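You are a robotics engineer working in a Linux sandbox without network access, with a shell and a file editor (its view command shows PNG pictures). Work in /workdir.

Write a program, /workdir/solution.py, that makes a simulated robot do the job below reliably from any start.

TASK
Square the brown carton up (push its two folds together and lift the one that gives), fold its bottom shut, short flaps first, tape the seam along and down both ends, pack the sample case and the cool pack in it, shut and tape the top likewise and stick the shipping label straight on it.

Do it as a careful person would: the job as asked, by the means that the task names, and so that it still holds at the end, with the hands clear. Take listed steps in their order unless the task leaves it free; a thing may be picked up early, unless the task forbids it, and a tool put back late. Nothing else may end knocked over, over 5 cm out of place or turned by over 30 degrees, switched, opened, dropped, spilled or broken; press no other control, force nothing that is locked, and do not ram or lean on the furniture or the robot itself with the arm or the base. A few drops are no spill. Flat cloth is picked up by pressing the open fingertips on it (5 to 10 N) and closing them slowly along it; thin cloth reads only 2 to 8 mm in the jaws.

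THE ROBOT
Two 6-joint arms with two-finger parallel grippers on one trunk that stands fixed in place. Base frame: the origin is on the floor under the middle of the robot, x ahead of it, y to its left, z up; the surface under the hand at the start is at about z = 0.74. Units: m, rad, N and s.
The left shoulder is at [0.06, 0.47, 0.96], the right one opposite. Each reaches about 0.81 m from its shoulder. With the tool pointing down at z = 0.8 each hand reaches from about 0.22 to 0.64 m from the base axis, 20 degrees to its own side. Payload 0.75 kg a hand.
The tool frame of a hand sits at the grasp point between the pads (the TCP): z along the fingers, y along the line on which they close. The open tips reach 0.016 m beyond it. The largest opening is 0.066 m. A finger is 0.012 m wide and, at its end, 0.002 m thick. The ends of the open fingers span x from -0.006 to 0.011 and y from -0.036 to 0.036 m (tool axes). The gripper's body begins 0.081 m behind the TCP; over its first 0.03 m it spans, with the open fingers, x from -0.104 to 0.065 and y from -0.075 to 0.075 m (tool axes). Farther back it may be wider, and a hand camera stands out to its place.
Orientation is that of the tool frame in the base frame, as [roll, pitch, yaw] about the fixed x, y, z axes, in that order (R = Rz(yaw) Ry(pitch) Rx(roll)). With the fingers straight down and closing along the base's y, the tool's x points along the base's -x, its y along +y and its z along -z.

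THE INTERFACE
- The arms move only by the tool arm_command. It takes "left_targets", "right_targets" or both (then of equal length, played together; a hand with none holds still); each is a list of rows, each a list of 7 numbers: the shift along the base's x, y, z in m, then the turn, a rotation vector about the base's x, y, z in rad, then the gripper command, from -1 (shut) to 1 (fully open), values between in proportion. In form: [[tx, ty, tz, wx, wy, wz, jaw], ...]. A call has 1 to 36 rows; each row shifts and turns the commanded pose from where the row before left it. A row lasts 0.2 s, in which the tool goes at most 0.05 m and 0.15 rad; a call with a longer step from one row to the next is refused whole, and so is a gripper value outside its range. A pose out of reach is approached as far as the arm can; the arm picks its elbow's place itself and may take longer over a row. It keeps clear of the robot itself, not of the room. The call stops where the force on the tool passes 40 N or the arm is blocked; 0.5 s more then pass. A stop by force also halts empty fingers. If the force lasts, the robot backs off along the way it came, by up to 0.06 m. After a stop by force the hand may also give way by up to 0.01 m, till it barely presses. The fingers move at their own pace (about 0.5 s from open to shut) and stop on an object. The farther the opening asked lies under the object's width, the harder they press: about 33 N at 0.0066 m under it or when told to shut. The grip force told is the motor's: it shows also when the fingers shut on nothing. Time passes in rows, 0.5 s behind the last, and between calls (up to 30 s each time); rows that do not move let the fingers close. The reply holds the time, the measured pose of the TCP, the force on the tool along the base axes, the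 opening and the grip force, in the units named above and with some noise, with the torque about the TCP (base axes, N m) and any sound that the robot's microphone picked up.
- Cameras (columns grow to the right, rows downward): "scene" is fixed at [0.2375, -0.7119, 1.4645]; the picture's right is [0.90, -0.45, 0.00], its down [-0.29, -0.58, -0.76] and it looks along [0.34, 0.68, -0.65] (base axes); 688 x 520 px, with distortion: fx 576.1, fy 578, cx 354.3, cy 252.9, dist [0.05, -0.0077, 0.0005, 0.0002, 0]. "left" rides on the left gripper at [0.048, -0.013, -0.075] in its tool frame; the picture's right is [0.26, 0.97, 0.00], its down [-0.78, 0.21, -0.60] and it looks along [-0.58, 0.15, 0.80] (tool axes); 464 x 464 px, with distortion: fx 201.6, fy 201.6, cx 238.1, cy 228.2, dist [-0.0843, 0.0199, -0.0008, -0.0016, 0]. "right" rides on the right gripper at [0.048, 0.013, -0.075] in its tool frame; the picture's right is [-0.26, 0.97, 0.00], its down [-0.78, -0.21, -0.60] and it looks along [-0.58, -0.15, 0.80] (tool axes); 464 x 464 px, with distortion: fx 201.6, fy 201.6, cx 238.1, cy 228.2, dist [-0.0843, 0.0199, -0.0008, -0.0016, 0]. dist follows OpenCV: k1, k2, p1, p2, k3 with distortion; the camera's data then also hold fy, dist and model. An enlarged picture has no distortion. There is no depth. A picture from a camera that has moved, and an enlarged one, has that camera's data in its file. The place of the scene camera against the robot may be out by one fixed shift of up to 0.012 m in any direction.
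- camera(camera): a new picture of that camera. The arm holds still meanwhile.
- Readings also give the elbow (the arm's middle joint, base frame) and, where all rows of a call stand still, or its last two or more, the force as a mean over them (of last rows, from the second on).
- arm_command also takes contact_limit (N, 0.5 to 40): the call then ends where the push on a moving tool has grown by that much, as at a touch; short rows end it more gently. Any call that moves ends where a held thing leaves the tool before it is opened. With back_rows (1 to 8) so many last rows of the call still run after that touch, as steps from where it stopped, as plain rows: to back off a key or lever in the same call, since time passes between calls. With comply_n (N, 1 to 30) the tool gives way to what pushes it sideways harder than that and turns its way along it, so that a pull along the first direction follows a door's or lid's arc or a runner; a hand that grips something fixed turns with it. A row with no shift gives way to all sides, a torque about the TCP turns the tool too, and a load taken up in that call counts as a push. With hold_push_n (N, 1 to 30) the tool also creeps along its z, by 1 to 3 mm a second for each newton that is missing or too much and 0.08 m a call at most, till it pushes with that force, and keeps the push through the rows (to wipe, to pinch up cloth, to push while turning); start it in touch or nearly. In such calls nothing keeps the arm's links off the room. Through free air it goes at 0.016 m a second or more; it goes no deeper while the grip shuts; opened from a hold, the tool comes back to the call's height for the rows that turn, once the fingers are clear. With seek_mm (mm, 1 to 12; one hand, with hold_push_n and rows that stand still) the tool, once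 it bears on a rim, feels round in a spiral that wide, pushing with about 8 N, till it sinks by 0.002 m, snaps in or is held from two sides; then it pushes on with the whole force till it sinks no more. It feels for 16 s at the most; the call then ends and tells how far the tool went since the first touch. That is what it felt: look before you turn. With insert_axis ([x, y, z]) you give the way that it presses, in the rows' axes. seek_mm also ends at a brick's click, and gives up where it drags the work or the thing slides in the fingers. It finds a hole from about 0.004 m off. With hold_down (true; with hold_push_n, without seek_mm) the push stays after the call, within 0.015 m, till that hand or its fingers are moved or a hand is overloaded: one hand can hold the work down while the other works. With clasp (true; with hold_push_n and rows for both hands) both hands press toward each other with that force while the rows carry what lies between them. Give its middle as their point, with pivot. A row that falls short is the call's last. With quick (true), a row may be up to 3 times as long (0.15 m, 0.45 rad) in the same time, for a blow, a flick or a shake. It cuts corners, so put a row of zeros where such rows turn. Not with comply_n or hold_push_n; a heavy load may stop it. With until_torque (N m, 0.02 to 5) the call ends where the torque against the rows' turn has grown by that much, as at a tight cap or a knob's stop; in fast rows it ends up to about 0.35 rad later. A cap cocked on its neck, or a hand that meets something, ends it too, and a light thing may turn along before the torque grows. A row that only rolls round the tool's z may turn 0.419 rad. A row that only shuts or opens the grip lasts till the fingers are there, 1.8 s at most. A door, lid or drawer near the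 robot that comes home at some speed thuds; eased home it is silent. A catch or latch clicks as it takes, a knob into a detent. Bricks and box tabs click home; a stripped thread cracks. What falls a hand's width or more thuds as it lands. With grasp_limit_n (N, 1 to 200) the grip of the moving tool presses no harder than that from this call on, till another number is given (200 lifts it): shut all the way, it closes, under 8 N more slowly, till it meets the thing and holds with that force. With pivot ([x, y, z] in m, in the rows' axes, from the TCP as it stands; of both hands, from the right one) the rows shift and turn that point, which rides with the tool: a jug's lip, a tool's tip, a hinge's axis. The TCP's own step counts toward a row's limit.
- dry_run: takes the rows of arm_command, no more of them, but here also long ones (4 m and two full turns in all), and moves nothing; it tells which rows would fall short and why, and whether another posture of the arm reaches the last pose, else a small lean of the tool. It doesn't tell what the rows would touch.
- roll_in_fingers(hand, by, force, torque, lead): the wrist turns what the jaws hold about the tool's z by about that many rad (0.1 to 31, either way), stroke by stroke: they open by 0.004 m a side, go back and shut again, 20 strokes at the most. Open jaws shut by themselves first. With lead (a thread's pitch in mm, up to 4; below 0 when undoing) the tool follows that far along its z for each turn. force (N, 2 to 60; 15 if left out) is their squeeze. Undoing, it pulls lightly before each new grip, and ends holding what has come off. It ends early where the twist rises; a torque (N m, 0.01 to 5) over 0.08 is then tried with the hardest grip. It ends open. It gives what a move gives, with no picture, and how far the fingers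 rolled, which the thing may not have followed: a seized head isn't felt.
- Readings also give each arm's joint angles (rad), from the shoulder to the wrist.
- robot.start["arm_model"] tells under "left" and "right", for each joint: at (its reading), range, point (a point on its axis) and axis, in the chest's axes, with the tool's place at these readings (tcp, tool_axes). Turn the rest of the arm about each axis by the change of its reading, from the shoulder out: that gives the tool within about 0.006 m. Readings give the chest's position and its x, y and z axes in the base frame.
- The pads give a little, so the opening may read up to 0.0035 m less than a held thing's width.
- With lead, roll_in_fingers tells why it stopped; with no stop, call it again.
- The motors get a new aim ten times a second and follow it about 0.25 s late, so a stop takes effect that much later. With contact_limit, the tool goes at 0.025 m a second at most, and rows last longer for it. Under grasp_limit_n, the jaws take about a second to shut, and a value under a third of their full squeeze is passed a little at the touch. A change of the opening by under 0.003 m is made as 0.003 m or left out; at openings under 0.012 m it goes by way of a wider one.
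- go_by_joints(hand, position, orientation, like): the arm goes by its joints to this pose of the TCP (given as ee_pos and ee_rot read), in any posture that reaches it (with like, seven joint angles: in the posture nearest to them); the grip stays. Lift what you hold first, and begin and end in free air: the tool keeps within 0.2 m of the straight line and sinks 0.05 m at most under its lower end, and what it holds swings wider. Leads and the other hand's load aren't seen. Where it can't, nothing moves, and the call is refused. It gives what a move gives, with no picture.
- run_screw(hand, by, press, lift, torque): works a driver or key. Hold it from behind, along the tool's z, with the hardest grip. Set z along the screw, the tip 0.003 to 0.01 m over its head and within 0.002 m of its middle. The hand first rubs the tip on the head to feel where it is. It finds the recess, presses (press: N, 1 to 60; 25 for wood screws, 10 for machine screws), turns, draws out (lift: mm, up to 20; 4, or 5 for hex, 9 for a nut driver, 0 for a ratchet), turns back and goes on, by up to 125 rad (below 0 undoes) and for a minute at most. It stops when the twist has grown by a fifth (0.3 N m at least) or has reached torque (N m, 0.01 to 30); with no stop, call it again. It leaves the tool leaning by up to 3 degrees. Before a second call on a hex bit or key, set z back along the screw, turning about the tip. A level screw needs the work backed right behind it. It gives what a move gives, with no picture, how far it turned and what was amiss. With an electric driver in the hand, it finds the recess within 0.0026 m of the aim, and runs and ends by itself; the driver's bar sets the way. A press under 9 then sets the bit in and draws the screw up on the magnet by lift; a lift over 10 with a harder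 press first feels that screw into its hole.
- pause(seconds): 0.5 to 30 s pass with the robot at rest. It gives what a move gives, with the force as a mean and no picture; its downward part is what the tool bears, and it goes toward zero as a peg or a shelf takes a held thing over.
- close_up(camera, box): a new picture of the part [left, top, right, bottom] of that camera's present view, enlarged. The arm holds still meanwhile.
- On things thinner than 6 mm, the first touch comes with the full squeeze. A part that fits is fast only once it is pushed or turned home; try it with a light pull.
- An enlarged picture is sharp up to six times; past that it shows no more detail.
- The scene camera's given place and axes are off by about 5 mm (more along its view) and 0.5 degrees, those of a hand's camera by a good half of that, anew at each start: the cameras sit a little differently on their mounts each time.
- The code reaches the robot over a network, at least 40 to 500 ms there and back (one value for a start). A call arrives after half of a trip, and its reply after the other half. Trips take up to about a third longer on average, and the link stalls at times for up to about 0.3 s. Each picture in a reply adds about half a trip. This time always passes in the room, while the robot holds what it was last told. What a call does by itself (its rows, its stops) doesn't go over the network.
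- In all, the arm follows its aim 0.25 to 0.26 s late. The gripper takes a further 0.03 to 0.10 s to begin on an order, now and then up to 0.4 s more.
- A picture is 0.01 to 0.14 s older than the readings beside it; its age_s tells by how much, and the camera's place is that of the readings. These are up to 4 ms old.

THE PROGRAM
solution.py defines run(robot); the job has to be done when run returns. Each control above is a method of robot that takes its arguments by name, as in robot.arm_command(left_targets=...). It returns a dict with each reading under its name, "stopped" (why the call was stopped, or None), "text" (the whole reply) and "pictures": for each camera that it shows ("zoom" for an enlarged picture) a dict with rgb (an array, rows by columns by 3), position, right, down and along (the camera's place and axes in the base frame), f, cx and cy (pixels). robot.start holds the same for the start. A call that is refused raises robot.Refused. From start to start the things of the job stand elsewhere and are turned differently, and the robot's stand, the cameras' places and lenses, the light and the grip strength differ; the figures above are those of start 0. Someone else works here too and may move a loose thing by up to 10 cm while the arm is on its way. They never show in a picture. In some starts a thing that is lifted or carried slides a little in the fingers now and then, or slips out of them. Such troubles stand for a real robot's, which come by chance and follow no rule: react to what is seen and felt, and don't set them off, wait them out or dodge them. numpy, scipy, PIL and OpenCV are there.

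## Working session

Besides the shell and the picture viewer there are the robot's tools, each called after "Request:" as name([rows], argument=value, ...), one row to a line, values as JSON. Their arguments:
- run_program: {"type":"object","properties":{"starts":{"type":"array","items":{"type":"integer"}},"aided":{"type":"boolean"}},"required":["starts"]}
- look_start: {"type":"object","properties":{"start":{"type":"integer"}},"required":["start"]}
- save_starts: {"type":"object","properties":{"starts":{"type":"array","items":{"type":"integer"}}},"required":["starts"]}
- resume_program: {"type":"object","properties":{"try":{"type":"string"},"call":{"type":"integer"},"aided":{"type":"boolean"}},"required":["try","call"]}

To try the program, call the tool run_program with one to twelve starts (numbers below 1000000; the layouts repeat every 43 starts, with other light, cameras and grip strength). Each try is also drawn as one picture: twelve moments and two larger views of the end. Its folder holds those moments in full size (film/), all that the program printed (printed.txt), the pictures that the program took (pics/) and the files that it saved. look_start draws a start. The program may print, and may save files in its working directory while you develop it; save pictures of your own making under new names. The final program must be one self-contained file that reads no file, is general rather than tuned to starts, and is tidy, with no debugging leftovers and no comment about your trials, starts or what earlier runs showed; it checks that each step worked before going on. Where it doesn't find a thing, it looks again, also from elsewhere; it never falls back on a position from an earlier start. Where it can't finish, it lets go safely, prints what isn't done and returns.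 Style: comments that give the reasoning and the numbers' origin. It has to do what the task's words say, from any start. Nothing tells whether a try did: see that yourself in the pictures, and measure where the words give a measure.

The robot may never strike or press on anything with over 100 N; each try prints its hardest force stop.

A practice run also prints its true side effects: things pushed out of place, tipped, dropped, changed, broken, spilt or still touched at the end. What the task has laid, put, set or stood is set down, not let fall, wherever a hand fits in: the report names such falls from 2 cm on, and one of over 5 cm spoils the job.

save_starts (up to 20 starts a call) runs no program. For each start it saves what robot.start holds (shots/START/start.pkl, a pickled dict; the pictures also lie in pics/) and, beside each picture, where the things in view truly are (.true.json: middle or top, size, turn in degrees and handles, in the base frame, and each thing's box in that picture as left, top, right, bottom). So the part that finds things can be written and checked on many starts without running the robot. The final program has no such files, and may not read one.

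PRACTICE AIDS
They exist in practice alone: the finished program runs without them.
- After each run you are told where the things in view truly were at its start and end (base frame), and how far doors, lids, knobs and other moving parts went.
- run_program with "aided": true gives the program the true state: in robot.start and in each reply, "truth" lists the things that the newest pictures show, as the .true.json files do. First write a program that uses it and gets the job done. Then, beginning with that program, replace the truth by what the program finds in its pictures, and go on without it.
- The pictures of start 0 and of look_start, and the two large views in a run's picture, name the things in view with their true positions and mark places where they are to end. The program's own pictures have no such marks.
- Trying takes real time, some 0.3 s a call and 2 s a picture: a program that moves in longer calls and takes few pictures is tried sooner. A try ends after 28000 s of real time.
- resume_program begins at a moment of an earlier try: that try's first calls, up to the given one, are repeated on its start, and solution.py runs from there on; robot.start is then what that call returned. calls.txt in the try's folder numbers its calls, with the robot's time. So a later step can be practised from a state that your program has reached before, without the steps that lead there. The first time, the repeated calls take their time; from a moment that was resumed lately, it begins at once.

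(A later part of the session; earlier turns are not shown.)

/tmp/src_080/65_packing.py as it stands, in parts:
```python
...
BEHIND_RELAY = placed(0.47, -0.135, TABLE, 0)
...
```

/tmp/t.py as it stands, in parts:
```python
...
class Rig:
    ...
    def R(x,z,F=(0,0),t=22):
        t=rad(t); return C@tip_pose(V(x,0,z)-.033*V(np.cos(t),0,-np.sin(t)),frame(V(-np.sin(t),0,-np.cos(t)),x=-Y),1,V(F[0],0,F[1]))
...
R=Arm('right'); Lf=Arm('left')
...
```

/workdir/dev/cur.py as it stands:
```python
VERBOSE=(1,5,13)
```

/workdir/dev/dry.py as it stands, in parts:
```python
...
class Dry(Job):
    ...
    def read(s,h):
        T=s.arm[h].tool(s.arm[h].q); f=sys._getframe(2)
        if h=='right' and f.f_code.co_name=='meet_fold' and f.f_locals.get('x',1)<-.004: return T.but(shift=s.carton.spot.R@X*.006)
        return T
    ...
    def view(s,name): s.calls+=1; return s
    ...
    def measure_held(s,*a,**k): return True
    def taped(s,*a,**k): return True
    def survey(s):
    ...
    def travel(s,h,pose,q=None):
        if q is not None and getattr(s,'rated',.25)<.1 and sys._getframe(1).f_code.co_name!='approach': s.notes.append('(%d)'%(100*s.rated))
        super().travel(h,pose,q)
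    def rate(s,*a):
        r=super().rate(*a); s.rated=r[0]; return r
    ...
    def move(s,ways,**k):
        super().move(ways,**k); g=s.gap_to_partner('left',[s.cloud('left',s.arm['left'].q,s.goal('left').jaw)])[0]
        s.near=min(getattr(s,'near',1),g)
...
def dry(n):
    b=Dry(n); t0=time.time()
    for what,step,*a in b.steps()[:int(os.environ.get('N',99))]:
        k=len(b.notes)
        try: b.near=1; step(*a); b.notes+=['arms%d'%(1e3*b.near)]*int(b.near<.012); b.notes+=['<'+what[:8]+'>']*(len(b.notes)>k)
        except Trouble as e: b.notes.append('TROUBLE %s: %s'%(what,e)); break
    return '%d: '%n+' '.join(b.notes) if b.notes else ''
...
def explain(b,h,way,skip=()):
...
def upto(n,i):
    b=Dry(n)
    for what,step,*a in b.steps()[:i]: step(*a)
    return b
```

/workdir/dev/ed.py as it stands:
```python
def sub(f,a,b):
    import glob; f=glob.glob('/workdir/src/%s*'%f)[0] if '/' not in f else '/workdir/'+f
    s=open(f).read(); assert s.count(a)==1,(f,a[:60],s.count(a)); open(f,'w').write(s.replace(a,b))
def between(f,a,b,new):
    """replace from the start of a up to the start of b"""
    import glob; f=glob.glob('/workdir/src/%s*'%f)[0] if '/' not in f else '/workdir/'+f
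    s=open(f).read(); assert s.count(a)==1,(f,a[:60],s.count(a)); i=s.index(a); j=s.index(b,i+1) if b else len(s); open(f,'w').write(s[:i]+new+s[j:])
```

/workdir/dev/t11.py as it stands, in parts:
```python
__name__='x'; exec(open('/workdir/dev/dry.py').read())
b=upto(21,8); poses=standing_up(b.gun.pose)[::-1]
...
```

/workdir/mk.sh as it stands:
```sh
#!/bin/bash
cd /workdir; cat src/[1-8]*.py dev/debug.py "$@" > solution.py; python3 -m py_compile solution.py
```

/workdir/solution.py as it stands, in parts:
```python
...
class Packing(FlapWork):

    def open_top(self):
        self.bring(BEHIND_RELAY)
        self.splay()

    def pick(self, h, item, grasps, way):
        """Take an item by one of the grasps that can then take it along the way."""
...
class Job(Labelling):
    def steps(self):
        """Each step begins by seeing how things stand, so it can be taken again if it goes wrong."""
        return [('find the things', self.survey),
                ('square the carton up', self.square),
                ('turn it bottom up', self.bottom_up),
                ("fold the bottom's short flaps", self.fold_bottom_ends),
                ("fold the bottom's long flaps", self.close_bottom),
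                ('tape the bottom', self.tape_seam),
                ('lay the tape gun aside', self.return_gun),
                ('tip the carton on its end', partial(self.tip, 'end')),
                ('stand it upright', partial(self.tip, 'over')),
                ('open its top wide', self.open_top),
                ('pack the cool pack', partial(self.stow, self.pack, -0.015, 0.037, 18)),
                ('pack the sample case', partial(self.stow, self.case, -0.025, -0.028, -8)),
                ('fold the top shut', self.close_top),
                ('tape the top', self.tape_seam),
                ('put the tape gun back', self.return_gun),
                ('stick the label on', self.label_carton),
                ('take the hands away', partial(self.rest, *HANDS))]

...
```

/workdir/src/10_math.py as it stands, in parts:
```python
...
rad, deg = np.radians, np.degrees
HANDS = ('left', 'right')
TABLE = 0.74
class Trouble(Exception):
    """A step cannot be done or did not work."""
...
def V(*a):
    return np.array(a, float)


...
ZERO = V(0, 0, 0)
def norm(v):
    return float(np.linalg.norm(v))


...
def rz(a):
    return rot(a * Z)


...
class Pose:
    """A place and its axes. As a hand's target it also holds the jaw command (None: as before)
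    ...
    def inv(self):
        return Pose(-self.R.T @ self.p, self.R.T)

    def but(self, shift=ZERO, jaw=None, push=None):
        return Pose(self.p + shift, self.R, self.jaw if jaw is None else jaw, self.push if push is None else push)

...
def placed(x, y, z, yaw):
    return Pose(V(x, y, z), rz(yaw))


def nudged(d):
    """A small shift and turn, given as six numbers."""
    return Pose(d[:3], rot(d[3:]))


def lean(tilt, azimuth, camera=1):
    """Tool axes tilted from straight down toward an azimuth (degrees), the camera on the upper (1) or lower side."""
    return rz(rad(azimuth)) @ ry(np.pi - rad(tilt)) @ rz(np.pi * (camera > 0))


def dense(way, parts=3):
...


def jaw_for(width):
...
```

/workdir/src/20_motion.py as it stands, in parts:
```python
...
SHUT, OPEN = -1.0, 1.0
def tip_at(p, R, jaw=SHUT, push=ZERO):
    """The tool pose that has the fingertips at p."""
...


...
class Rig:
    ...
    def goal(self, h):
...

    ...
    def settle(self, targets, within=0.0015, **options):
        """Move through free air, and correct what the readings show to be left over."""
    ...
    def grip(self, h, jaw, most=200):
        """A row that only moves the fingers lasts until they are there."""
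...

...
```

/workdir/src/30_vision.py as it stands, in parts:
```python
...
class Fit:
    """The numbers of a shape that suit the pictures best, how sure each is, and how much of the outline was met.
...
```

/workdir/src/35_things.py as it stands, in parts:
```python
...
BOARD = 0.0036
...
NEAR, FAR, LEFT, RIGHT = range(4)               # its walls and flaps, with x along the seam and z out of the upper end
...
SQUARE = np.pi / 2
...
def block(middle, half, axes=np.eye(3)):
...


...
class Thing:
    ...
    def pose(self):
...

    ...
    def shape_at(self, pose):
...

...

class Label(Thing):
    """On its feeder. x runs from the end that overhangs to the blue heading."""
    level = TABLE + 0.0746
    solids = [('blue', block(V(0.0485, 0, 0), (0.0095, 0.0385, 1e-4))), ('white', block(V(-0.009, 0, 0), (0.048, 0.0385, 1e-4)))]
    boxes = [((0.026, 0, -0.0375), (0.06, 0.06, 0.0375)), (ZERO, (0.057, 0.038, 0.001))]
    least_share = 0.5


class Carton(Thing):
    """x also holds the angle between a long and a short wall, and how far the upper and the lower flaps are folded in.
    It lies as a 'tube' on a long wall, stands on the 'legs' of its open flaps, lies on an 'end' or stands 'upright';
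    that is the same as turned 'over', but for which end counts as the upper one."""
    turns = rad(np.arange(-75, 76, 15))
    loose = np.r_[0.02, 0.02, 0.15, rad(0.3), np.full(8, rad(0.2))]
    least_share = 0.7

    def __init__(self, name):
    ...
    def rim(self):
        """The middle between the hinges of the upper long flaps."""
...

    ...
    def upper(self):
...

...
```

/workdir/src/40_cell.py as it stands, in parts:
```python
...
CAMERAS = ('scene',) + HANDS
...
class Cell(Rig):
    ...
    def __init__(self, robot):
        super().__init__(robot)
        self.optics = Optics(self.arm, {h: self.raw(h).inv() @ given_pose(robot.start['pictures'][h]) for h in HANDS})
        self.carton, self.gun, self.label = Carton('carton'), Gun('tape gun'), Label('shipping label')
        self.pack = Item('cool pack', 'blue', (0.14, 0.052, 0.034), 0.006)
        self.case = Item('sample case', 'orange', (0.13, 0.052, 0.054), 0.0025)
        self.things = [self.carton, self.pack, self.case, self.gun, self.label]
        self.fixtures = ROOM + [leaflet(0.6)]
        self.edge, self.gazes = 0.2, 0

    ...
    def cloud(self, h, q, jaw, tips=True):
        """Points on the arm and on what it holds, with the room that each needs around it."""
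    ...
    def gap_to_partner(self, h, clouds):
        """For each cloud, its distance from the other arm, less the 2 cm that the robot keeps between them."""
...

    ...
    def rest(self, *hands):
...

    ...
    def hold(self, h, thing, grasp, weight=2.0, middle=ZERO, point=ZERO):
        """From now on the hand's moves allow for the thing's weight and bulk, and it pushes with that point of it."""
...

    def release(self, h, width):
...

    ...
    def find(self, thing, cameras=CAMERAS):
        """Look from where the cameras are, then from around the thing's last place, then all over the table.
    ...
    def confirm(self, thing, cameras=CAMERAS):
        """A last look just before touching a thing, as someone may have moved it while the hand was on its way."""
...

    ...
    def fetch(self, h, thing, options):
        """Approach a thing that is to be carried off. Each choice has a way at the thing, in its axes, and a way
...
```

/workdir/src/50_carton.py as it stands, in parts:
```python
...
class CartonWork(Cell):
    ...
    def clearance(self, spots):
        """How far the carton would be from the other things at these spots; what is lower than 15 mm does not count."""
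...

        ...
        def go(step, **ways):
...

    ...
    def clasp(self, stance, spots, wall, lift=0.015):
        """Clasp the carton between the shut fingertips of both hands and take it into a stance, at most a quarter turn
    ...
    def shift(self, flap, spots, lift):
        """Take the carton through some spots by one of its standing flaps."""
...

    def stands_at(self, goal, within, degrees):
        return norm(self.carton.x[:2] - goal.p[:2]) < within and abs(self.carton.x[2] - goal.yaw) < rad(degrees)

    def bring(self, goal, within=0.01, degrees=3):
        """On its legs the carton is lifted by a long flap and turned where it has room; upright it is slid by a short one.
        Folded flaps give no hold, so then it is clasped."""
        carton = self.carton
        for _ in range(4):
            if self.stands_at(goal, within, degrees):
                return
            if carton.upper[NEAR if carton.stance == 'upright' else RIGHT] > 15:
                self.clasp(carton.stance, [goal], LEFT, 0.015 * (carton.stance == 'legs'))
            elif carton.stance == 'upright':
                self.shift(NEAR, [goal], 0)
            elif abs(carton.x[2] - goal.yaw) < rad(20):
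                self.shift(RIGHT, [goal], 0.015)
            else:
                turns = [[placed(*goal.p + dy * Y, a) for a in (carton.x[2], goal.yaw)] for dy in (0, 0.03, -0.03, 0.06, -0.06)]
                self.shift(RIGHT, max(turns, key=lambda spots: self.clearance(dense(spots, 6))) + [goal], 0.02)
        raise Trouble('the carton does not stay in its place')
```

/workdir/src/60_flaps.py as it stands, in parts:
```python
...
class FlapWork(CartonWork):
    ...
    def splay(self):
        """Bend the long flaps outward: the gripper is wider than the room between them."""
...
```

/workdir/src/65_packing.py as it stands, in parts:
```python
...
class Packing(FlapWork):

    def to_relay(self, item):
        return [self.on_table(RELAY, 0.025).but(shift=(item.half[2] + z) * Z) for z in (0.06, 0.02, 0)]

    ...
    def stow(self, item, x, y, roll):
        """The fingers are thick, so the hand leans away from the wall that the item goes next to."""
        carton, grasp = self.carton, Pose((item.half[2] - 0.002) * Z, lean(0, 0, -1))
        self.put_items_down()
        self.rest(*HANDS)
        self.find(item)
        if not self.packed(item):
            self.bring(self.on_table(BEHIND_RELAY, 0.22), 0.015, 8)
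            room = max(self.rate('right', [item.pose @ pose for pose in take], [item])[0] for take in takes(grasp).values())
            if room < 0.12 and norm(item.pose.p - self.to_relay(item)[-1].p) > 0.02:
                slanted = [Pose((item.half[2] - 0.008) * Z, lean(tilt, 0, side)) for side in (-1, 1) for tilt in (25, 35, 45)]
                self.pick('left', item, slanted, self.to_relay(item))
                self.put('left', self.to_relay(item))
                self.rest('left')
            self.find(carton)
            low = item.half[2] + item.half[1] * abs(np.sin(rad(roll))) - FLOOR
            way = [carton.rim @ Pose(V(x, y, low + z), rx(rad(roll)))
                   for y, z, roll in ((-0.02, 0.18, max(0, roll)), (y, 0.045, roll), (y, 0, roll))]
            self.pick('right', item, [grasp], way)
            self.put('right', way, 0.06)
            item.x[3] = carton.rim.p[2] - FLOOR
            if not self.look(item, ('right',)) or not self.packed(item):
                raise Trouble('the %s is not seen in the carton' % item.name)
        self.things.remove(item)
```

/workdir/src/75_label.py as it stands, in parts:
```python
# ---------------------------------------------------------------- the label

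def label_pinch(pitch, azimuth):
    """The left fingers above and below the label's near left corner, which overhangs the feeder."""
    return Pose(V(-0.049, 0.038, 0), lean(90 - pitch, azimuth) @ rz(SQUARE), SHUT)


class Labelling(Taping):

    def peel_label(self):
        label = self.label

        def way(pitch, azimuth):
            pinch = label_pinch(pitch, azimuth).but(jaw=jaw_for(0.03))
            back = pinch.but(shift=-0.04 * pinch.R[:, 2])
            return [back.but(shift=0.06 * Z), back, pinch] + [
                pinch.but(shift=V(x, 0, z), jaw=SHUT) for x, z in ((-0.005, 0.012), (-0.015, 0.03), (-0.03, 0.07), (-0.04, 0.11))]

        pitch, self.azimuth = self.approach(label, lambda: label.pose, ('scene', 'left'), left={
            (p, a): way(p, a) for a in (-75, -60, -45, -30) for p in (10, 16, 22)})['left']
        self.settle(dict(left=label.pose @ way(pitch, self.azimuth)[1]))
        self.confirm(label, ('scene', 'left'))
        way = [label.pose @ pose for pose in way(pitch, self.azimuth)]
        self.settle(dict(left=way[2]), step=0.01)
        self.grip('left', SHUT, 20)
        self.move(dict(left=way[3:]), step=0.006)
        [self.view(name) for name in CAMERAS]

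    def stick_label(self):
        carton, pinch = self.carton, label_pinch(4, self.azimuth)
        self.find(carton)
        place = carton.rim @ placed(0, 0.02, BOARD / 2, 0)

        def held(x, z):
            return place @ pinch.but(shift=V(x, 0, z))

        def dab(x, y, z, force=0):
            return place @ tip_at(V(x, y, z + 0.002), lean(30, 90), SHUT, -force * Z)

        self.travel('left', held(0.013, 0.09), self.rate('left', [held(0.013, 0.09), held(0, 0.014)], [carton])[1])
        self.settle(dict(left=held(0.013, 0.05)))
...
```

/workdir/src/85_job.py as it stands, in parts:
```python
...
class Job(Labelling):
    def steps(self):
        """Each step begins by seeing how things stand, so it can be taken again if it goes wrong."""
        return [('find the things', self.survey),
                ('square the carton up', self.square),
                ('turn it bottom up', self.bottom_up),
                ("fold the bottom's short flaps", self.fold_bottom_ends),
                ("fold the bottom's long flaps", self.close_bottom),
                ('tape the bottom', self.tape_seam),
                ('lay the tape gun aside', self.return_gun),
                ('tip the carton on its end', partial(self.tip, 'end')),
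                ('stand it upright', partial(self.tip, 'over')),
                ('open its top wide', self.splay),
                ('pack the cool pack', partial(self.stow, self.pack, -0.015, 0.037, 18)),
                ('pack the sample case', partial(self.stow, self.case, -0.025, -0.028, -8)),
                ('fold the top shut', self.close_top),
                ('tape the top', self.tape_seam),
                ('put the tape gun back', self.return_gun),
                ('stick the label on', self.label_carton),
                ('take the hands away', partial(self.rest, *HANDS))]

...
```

```bash
cd /workdir; cat > /tmp/e2.py <<'EOF'
exec(open('/workdir/dev/ed.py').read())
between('35','class Label(Thing)','class Carton(','''class Label(Thing):
    """x runs from the bar code to the blue heading. In a hand that end droops."""
    solids = [('blue', block(V(0.0485, 0, 0), (0.0095, 0.0385, 1e-4))), ('white', block(V(-0.009, 0, 0), (0.048, 0.0385, 1e-4)))]
    boxes = [((0, 0, -0.015), (0.057, 0.038, 0.02))]
    least_share = 0.5


class FedLabel(Label):
    """Still on its feeder, which the bar code's end overhangs."""
    level = TABLE + 0.0746
    boxes = [((0.026, 0, -0.0375), (0.06, 0.06, 0.0375)), (ZERO, (0.057, 0.038, 0.001))]


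''')
sub('40',"Label('shipping label')","FedLabel('shipping label')")
between('50','    def stands_at(','        raise Trouble(\'the carton does not stay in its place','''    def bring(self, goal, within=0.012, degrees=4):
        """On its legs the carton is lifted by a long flap and turned where it has room; upright it is slid by a short one.
        Folded flaps give no hold, so then it is clasped. Its place matters less sideways, and less with each try."""
        carton = self.carton
        for slack in (1, 1.2, 1.5, 2, 2):
            if norm((carton.x[:2] - goal.p[:2]) * (1, 0.7)) < slack * within and abs(carton.x[2] - goal.yaw) < slack * rad(degrees):
                return
            if carton.upper[NEAR if carton.stance == 'upright' else RIGHT] > 15:
                self.clasp(carton.stance, [goal], LEFT, 0.015 * (carton.stance == 'legs'))
            elif carton.stance == 'upright':
                self.shift(NEAR, [goal], 0)
            elif abs(carton.x[2] - goal.yaw) < rad(20):
                self.shift(RIGHT, [goal], 0.015)
            else:
                turns = [[placed(*goal.p + dy * Y, a) for a in (carton.x[2], goal.yaw)] for dy in (0, 0.03, -0.03, 0.06, -0.06)]
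                self.shift(RIGHT, max(turns, key=lambda spots: self.clearance(dense(spots, 6))) + [goal], 0.02)
''')
open('/workdir/src/75_label.py','w').write('''# ---------------------------------------------------------------- the label

LABEL_CORNER = V(-0.049, 0.038, 0)
# Lengthwise on the left long flap, as the leaflet shows it, in the axes of the rim.
LABEL_PLACE = placed(0, 0.02, BOARD / 2, 0)
PEELING = ((-0.005, 0.012), (-0.015, 0.03), (-0.03, 0.07), (-0.04, 0.11))
# The far end droops and lands first; drawing back as the hand sinks lays the rest without a buckle.
LAYING = ((0.013, 0.1), (0.013, 0.055), (0.012, 0.036), (0.005, 0.025), (0.001, 0.014))


def label_pinch(pitch, azimuth):
    """The left fingers above and below the label's near left corner, which overhangs the feeder."""
    return Pose(LABEL_CORNER, lean(90 - pitch, azimuth) @ rz(SQUARE), SHUT)


def dab(x, y, z, force=0):
    return LABEL_PLACE @ tip_at(V(x, y, z + 0.002), lean(30, 90), SHUT, -force * Z)


class Labelling(Taping):
    label_laid = False

    def see_label(self, expected, spread, views):
        """Where the label is, if it shows near its expected pose; spread is in its own axes."""
        fit = Fit(lambda d: self.label.shape_at(expected @ nudged(d)), np.zeros(6), spread, views)
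        return expected @ nudged(fit.x) if fit.share > Label.least_share and fit.met > 20 else None

    def laying(self, grasp):
        return [self.carton.rim @ LABEL_PLACE @ grasp.but(shift=V(x, 0, z)) for x, z in LAYING]

    def peel_label(self):
        label = self.label

        def way(pitch, azimuth):
            pinch = label_pinch(pitch, azimuth).but(jaw=jaw_for(0.03))
            back = pinch.but(shift=-0.04 * pinch.R[:, 2])
            return [back.but(shift=0.06 * Z), back, pinch] + [pinch.but(shift=V(x, 0, z), jaw=SHUT) for x, z in PEELING]

        pitch, azimuth = self.fetch('left', label, {(p, a): (way(p, a), self.laying(label_pinch(4, a)))
                                                    for a in (-75, -60, -45, -30) for p in (10, 16, 22)})
        self.settle(dict(left=label.pose @ way(pitch, azimuth)[1]))
        self.confirm(label, ('scene', 'left'))
        way = [label.pose @ pose for pose in way(pitch, azimuth)]
        self.settle(dict(left=way[2]), step=0.01)
        self.grip('left', SHUT, 20)
        self.hold('left', Label(label.name), label_pinch(4, azimuth), 0, point=LABEL_CORNER)
        self.move(dict(left=way[3:]), step=0.006)

    def lay_label(self):
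        """The right hand pins the label's far end before the left one lets go."""
        carton, (_, grasp) = self.carton, self.arm['left'].held
        way = self.laying(grasp)
        self.travel('left', way[0], self.rate('left', way, [carton])[1])
        self.confirm(carton, ('scene', 'right'))
        self.settle(dict(left=self.laying(grasp)[1]))
        views = [self.view(name) for name in ('scene', 'right')]
        if self.see_label(self.label.pose, [0.005] * 3 + [0.02] * 3, views):
            self.release('left', 0.03)
            raise Trouble('the label has not come off its feeder')
        self.move(dict(left=self.laying(grasp)[2:]), step=0.004)
        way = [carton.rim @ pose for pose in (dab(0.045, 0, 0.06), dab(0.045, 0, 0), dab(-0.045, 0, 0))]
        self.travel('right', way[0], self.rate('right', way, [carton])[1])
        self.settle(dict(right=way[1].but(shift=0.015 * Z)))
        self.move(dict(right=[way[1], way[1].but(push=-6 * Z)]), step=0.005)
        self.release('left', 0.012)
        self.label_laid, pose = True, self.goal('left')
        self.move(dict(left=[pose.but(shift=-0.05 * pose.R[:, 2]), pose.but(shift=0.05 * Z - 0.1 * pose.R[:, 2])]), step=0.008)
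        self.move(dict(right=[way[1], way[1].but(shift=0.008 * Z)]), step=0.008)

    def press_label(self):
        """Stroking would drag the carton along, so the label is dabbed down strip by strip."""
        way = [dab(x, 0, z, force) for x in np.linspace(0.045, -0.05, 7) for z, force in ((0.008, 0), (0, 0), (0, 6), (0, 0), (0.008, 0))]
        self.move(dict(right=[self.carton.rim @ pose for pose in way[5:] + [dab(-0.05, -0.05, 0.08)]]), step=0.008)

    def label_carton(self):
        if not self.label_laid:
            self.find(self.carton)
            if not self.arm['left'].held:
                self.peel_label()
            self.lay_label()
            self.press_label()
        self.rest(*HANDS)
        [self.view(name) for name in CAMERAS]
''')
EOF
python3 /tmp/e2.py; cat >> dev/dry.py <<'EOF'
Dry.see_label=lambda s,e,*a: None if e.p[0]>.5 else e
EOF
python3 - <<'EOF'
s=open('/workdir/dev/dry.py').read()
s=s.replace("Dry.see_label=lambda s,e,*a: None if e.p[0]>.5 else e\n","").replace("    def taped(","    def see_label(s,e,*a): return None if e.p[0]>.5 else e\n    def taped(")
open('/workdir/dev/dry.py','w').write(s)
EOF
time OMP_NUM_THREADS=1 python3 dev/dry.py 2>&1 | cut -c1-260
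```

```text
0: drag[ 4. 40.]0 <square t> arms0 <tape the> (5) <pack the> (5) arms-1 <tape the> arms-1 <stick th>
1: drag[ 4. 40.]0 <square t> arms0 <tape the> (5) <pack the> (5) arms-1 <tape the> arms-1 <stick th>
2: drag[-35.   0.]0 <square t> 5 arms0 <tape the> TROUBLE pack the sample case: the right hand has no room to bring the sample case
3: drag[0. 0.]-8 drag[-26. -20.]0 <square t> arms0 <tape the> (5) <pack the> (5) arms-1 <tape the> arms-1 <stick th>
4: drag[0. 0.]10 drag[-94.  20.]0 <square t> arms0 <tape the> (2) <pack the> (5) arms-1 <tape the> arms-1 <stick th>
5: arms0 <tape the> -1/25 <open its> (5) <pack the> (5) arms-1 <tape the> arms-1 <stick th>
6: drag[0. 0.]-15 drag[ 1. 40.]0 <square t> arms0 <tape the> (5) <pack the> (5) arms-1 <tape the> arms-1 <stick th>
7: drag[0. 0.]10 drag[ -2. -20.]0 <square t> arms0 <tape the> (8) <pack the> (5) arms-1 <tape the> arms-1 <stick th>
8: drag[0. 0.]19 drag[-86. -20.]0 <square t> 5 arms0 <tape the> TROUBLE pack the sample case: the right hand has no room to bring the sample case
9: drag[0. 0.]-20 <square t> arms0 <tape the> (5) <pack the> (5) arms-1 <tape the> arms-1 <stick th>
10: drag[-40. -20.]0 <square t> arms0 <tape the> 6 (5) <pack the> (5) arms-1 <tape the> arms-1 <stick th>
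11: drag[ 20. -20.]0 <square t> arms0 <tape the> (5) <pack the> (5) arms-1 <tape the> arms-1 <stick th>
12: drag[-99. -40.]0 <square t> arms0 <tape the> (5) <pack the> (5) arms-1 <tape the> arms-1 <stick th>
13: drag[0. 0.]35 drag[-50.  40.]0 <square t> arms0 <tape the> (5) <pack the> (5) arms-1 <tape the> arms-1 <stick th>
14: 5/11 <square t> 3/16 <turn it > arms0 <tape the> (5) <pack the> (5) arms-1 <tape the> arms-1 <stick th>
15: drag[-67. -40.]0 <square t> arms0 <tape the> 5/23 <stand it> 5 (5) <pack the> (5) arms-1 <tape the> arms-1 <stick th>
16: drag[0. 0.]-7 drag[-24.   0.]0 <square t> arms0 <tape the> (5) <pack the> (5) arms-1 <tape the> arms-1 <stick th>
17: drag[ 8. 60.]0 drag[0. 0.]19 drag[-40. -40.]0 <square t> arms0 <tape the> (5) <pack the> (5) arms-1 <tape the> arms-1 <stick th>
18: drag[0. 0.]-15 drag[-57.   0.]0 <square t> arms0 <tape the> (5) <pack the> (5) arms-1 <tape the> arms-1 <stick th>
19: drag[ 17. -20.]0 <square t> 19/7 <turn it > arms0 <tape the> (5) <pack the> (5) arms-1 <tape the> arms-1 <stick th>
20: drag[0. 0.]-35 3/25 <square t> arms0 <tape the> (5) <pack the> (5) arms-1 <tape the> arms-1 <stick th>
21: drag[  2. -20.]0 4/4 <square t> 6/6 <turn it > arms0 <tape the> 3/23 <stand it> (5) <pack the> 1 <pack the> (5) arms-1 <tape the> arms-1 <stick th>
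22: 9/4 <square t> arms0 <tape the> -1/25 <open its> (5) <pack the> (5) arms-1 <tape the> arms-1 <stick th>
23: drag[-39. -40.]0 <square t> 6 arms0 <tape the> (-2) <pack the> 7 (5) arms-1 <tape the> arms-1 <stick th>
24: drag[-17. -40.]0 18/7 <square t> arms0 <tape the> (5) <pack the> (5) arms-1 <tape the> arms-1 <stick th>
25: drag[ 3. 40.]0 <square t> arms0 <tape the> (5) <pack the> (5) arms-1 <tape the> arms-1 <stick th>
26: drag[-30. -40.]0 <square t> arms0 <tape the> -1/25 <open its> (5) <pack the> (5) arms-1 <tape the> arms-1 <stick th>
27: drag[-17.  20.]0 <square t> arms0 <tape the> (5) <pack the> (5) arms-1 <tape the> arms-1 <stick th>
28: drag[-27.   0.]0 <square t> arms0 <tape the> (5) <pack the> (5) arms-1 <tape the> arms-1 <stick th>
29: drag[0. 0.]15 drag[-56. -20.]0 <square t> arms0 <tape the> 5/23 <stand it> (5) <pack the> (5) arms-1 <tape the> arms-1 <stick th>
30: drag[0. 0.]-33 1 <square t> arms0 <tape the> (9) <pack the> (5) arms-1 <tape the> arms-1 <stick th>
31: 5 arms0 <tape the> TROUBLE pack the sample case: the right hand has no room to bring the sample case
32: drag[0. 0.]-32 drag[ -5. -40.]0 <square t> arms0 <tape the> (5) <pack the> (5) arms-1 <tape the> arms-1 <stick th>
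33: drag[0. 0.]-19 <square t> arms0 <tape the> (5) <pack the> (5) arms-1 <tape the> arms-1 <stick th>
34: -2/3 <square t> 6/6 <turn it > arms0 <tape the> -1/25 <open its> (6) <pack the> (5) arms-1 <tape the> arms-1 <stick th>
35: drag[  0. -60.]0 <square t> arms0 <tape the> (5) <pack the> (5) arms-1 <tape the> arms-1 <stick th>
36: drag[-25.   0.]0 <square t> arms0 <tape the> (9) <pack the> (5) arms-1 <tape the> arms-1 <stick th>
37: arms0 <tape the> (5) <pack the> (5) arms-1 <tape the> arms-1 <stick th>
38: drag[0. 0.]-42 drag[  5. -40.]0 <square t> arms0 <tape the> (5) <pack the> (5) arms-1 <tape the> arms-1 <stick th>
39: drag[-17. -40.]0 18/7 <square t> arms0 <tape the> -1/25 <open its> (5) <pack the> (5) arms-1 <tape the> arms-1 <stick th>
40: drag[-17. -40.]0 18/7 <square t> arms0 <tape the> (5) <pack the> (5) arms-1 <tape the> arms-1 <stick th>
41: drag[-17. -40.]0 18/7 <square t> arms0 <tape the> -1/25 <open its> (5) <pack the> (5) arms-1 <tape the> arms-1 <stick th>
42: drag[-17. -40.]0 18/7 <square t> arms0 <tape the> (5) <pack the> (5) arms-1 <tape the> arms-1 <stick th>
real	5m7.902s
user	10m6.247s
sys	0m0.595s
```

```bash
cd /workdir; cat > /tmp/x.py <<'EOF'
__name__='x'
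exec(open('/workdir/dev/dry.py').read())
b=upto(2,11)
print(b.carton.x[:3],b.edge,b.label.x,b.case.x,b.pack.x)
f=b.fetch
def fetch(h,thing,options):
    if h=='right':
        for c,(here,there) in options.items():
            explain(b,h,[thing.pose@p for p in here],[thing]); explain(b,h,there,[thing,b.carton])
    return f(h,thing,options)
b.fetch=fetch
try: b.steps()[11][1]()
except Trouble as e: print(e)
b=upto(0,5); m=Dry.move
def move(s,ways,**k):
    m(s,ways,**k); g=s.gap_to_partner('left',[s.cloud('left',s.arm['left'].q,s.goal('left').jaw)])[0]
    if g<.012: print('%.0f'%(1e3*g),np.round(s.carton.rim.inv()@(s.goal('right')@s.arm['right'].point),3),np.round(s.carton.rim.inv()@s.goal('left').p,3))
Dry.move=move
b.steps()[5][1]()
EOF
OMP_NUM_THREADS=1 python3 /tmp/x.py | cut -c1-200
```

```text
[ 0.52 -0.14  0.  ] 0.30200000000000016 [0.64 0.14 0.  ] [ 0.46  0.25 -0.16  0.74] [ 0.51 -0.1   0.    0.75]
rate 0.11
[ 0.33 -0.11  0.87] [ 0.93  0.44  1.6  -0.    1.1   2.5 ] [('carton', 32, 24), ('trunk', 106, 22)]
[ 0.33 -0.11  0.79] [ 0.93  0.58  1.67 -0.    0.9   2.5 ] [('carton', 11, 10), ('sample case', 37, 22)]
rate -0.06
[ 0.5  -0.15  0.98] [ 0.62  0.71  0.74 -0.    1.69  0.62] [('carton', 101, 22), ('back', 173, 3)]
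[ 0.5  -0.16  0.85] [ 0.66  0.83  0.98 -0.11  1.41  0.68] [('carton', -36, 26), ('back', 112, 13)]
[ 0.5  -0.16  0.8 ] [ 0.66  0.89  1.03 -0.11  1.31  0.69] [('carton', -81, 26), ('table', 90, 26)]
rate 0.11
[ 0.33 -0.11  0.87] [ 0.93  0.44  1.6   0.    1.1  -0.64] [('carton', 32, 20), ('trunk', 106, 26)]
[ 0.33 -0.11  0.79] [ 0.93  0.58  1.67  0.    0.9  -0.64] [('carton', 11, 0), ('sample case', 37, 22)]
rate -0.06
[ 0.5  -0.15  0.98] [ 0.62  0.71  0.74 -0.    1.69  0.62] [('carton', 101, 22), ('back', 173, 3)]
[ 0.5  -0.16  0.85] [ 0.66  0.83  0.98 -0.11  1.41  0.68] [('carton', -36, 26), ('back', 112, 13)]
[ 0.5  -0.16  0.8 ] [ 0.66  0.89  1.03 -0.11  1.31  0.69] [('carton', -81, 26), ('table', 90, 26)]
the right hand has no room to bring the sample case
-1 [-0.03  0.    0.01] [-0.09  0.01  0.02]
2 [-0.03  0.    0.01] [0.02 0.06 0.04]
10 [-0.03  0.    0.01] [0.02 0.06 0.02]
```

```bash
cd /workdir; cat > /tmp/e3.py <<'EOF'
exec(open('/workdir/dev/ed.py').read())
sub('65',"(-0.02, 0.18, max(0, roll))","(-0.02, 0.18, max(12, roll))")
sub('65',"    def to_relay(","    def open_top(self):\n        self.bring(BEHIND_RELAY, 0.02, 6)\n        self.splay()\n\n    def to_relay(")
sub('85',"('open its top wide', self.splay)","('open its top wide', self.open_top)")
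EOF
python3 /tmp/e3.py; OMP_NUM_THREADS=1 python3 dev/dry.py 2 8 23 31 4 5 2>&1 | cut -c1-260; echo "VERBOSE=(1,5,13,15)" > dev/cur.py; ./mk.sh dev/cur.py
```

```text
2: drag[-35.   0.]0 <square t> 5 arms0 <tape the> 6 (5) arms-1 <tape the> arms-1 <stick th>
8: drag[0. 0.]19 drag[-86. -20.]0 <square t> 5 arms0 <tape the> 6 (5) arms-1 <tape the> arms-1 <stick th>
23: drag[-39. -40.]0 <square t> 6 arms0 <tape the> 7 (5) arms-1 <tape the> arms-1 <stick th>
31: 5 arms0 <tape the> 5 (5) arms-1 <tape the> arms-1 <stick th>
4: drag[0. 0.]10 drag[-94.  20.]0 <square t> arms0 <tape the> (5) arms-1 <tape the> arms-1 <stick th>
5: arms0 <tape the> (5) <pack the> (5) arms-1 <tape the> arms-1 <stick th>
```

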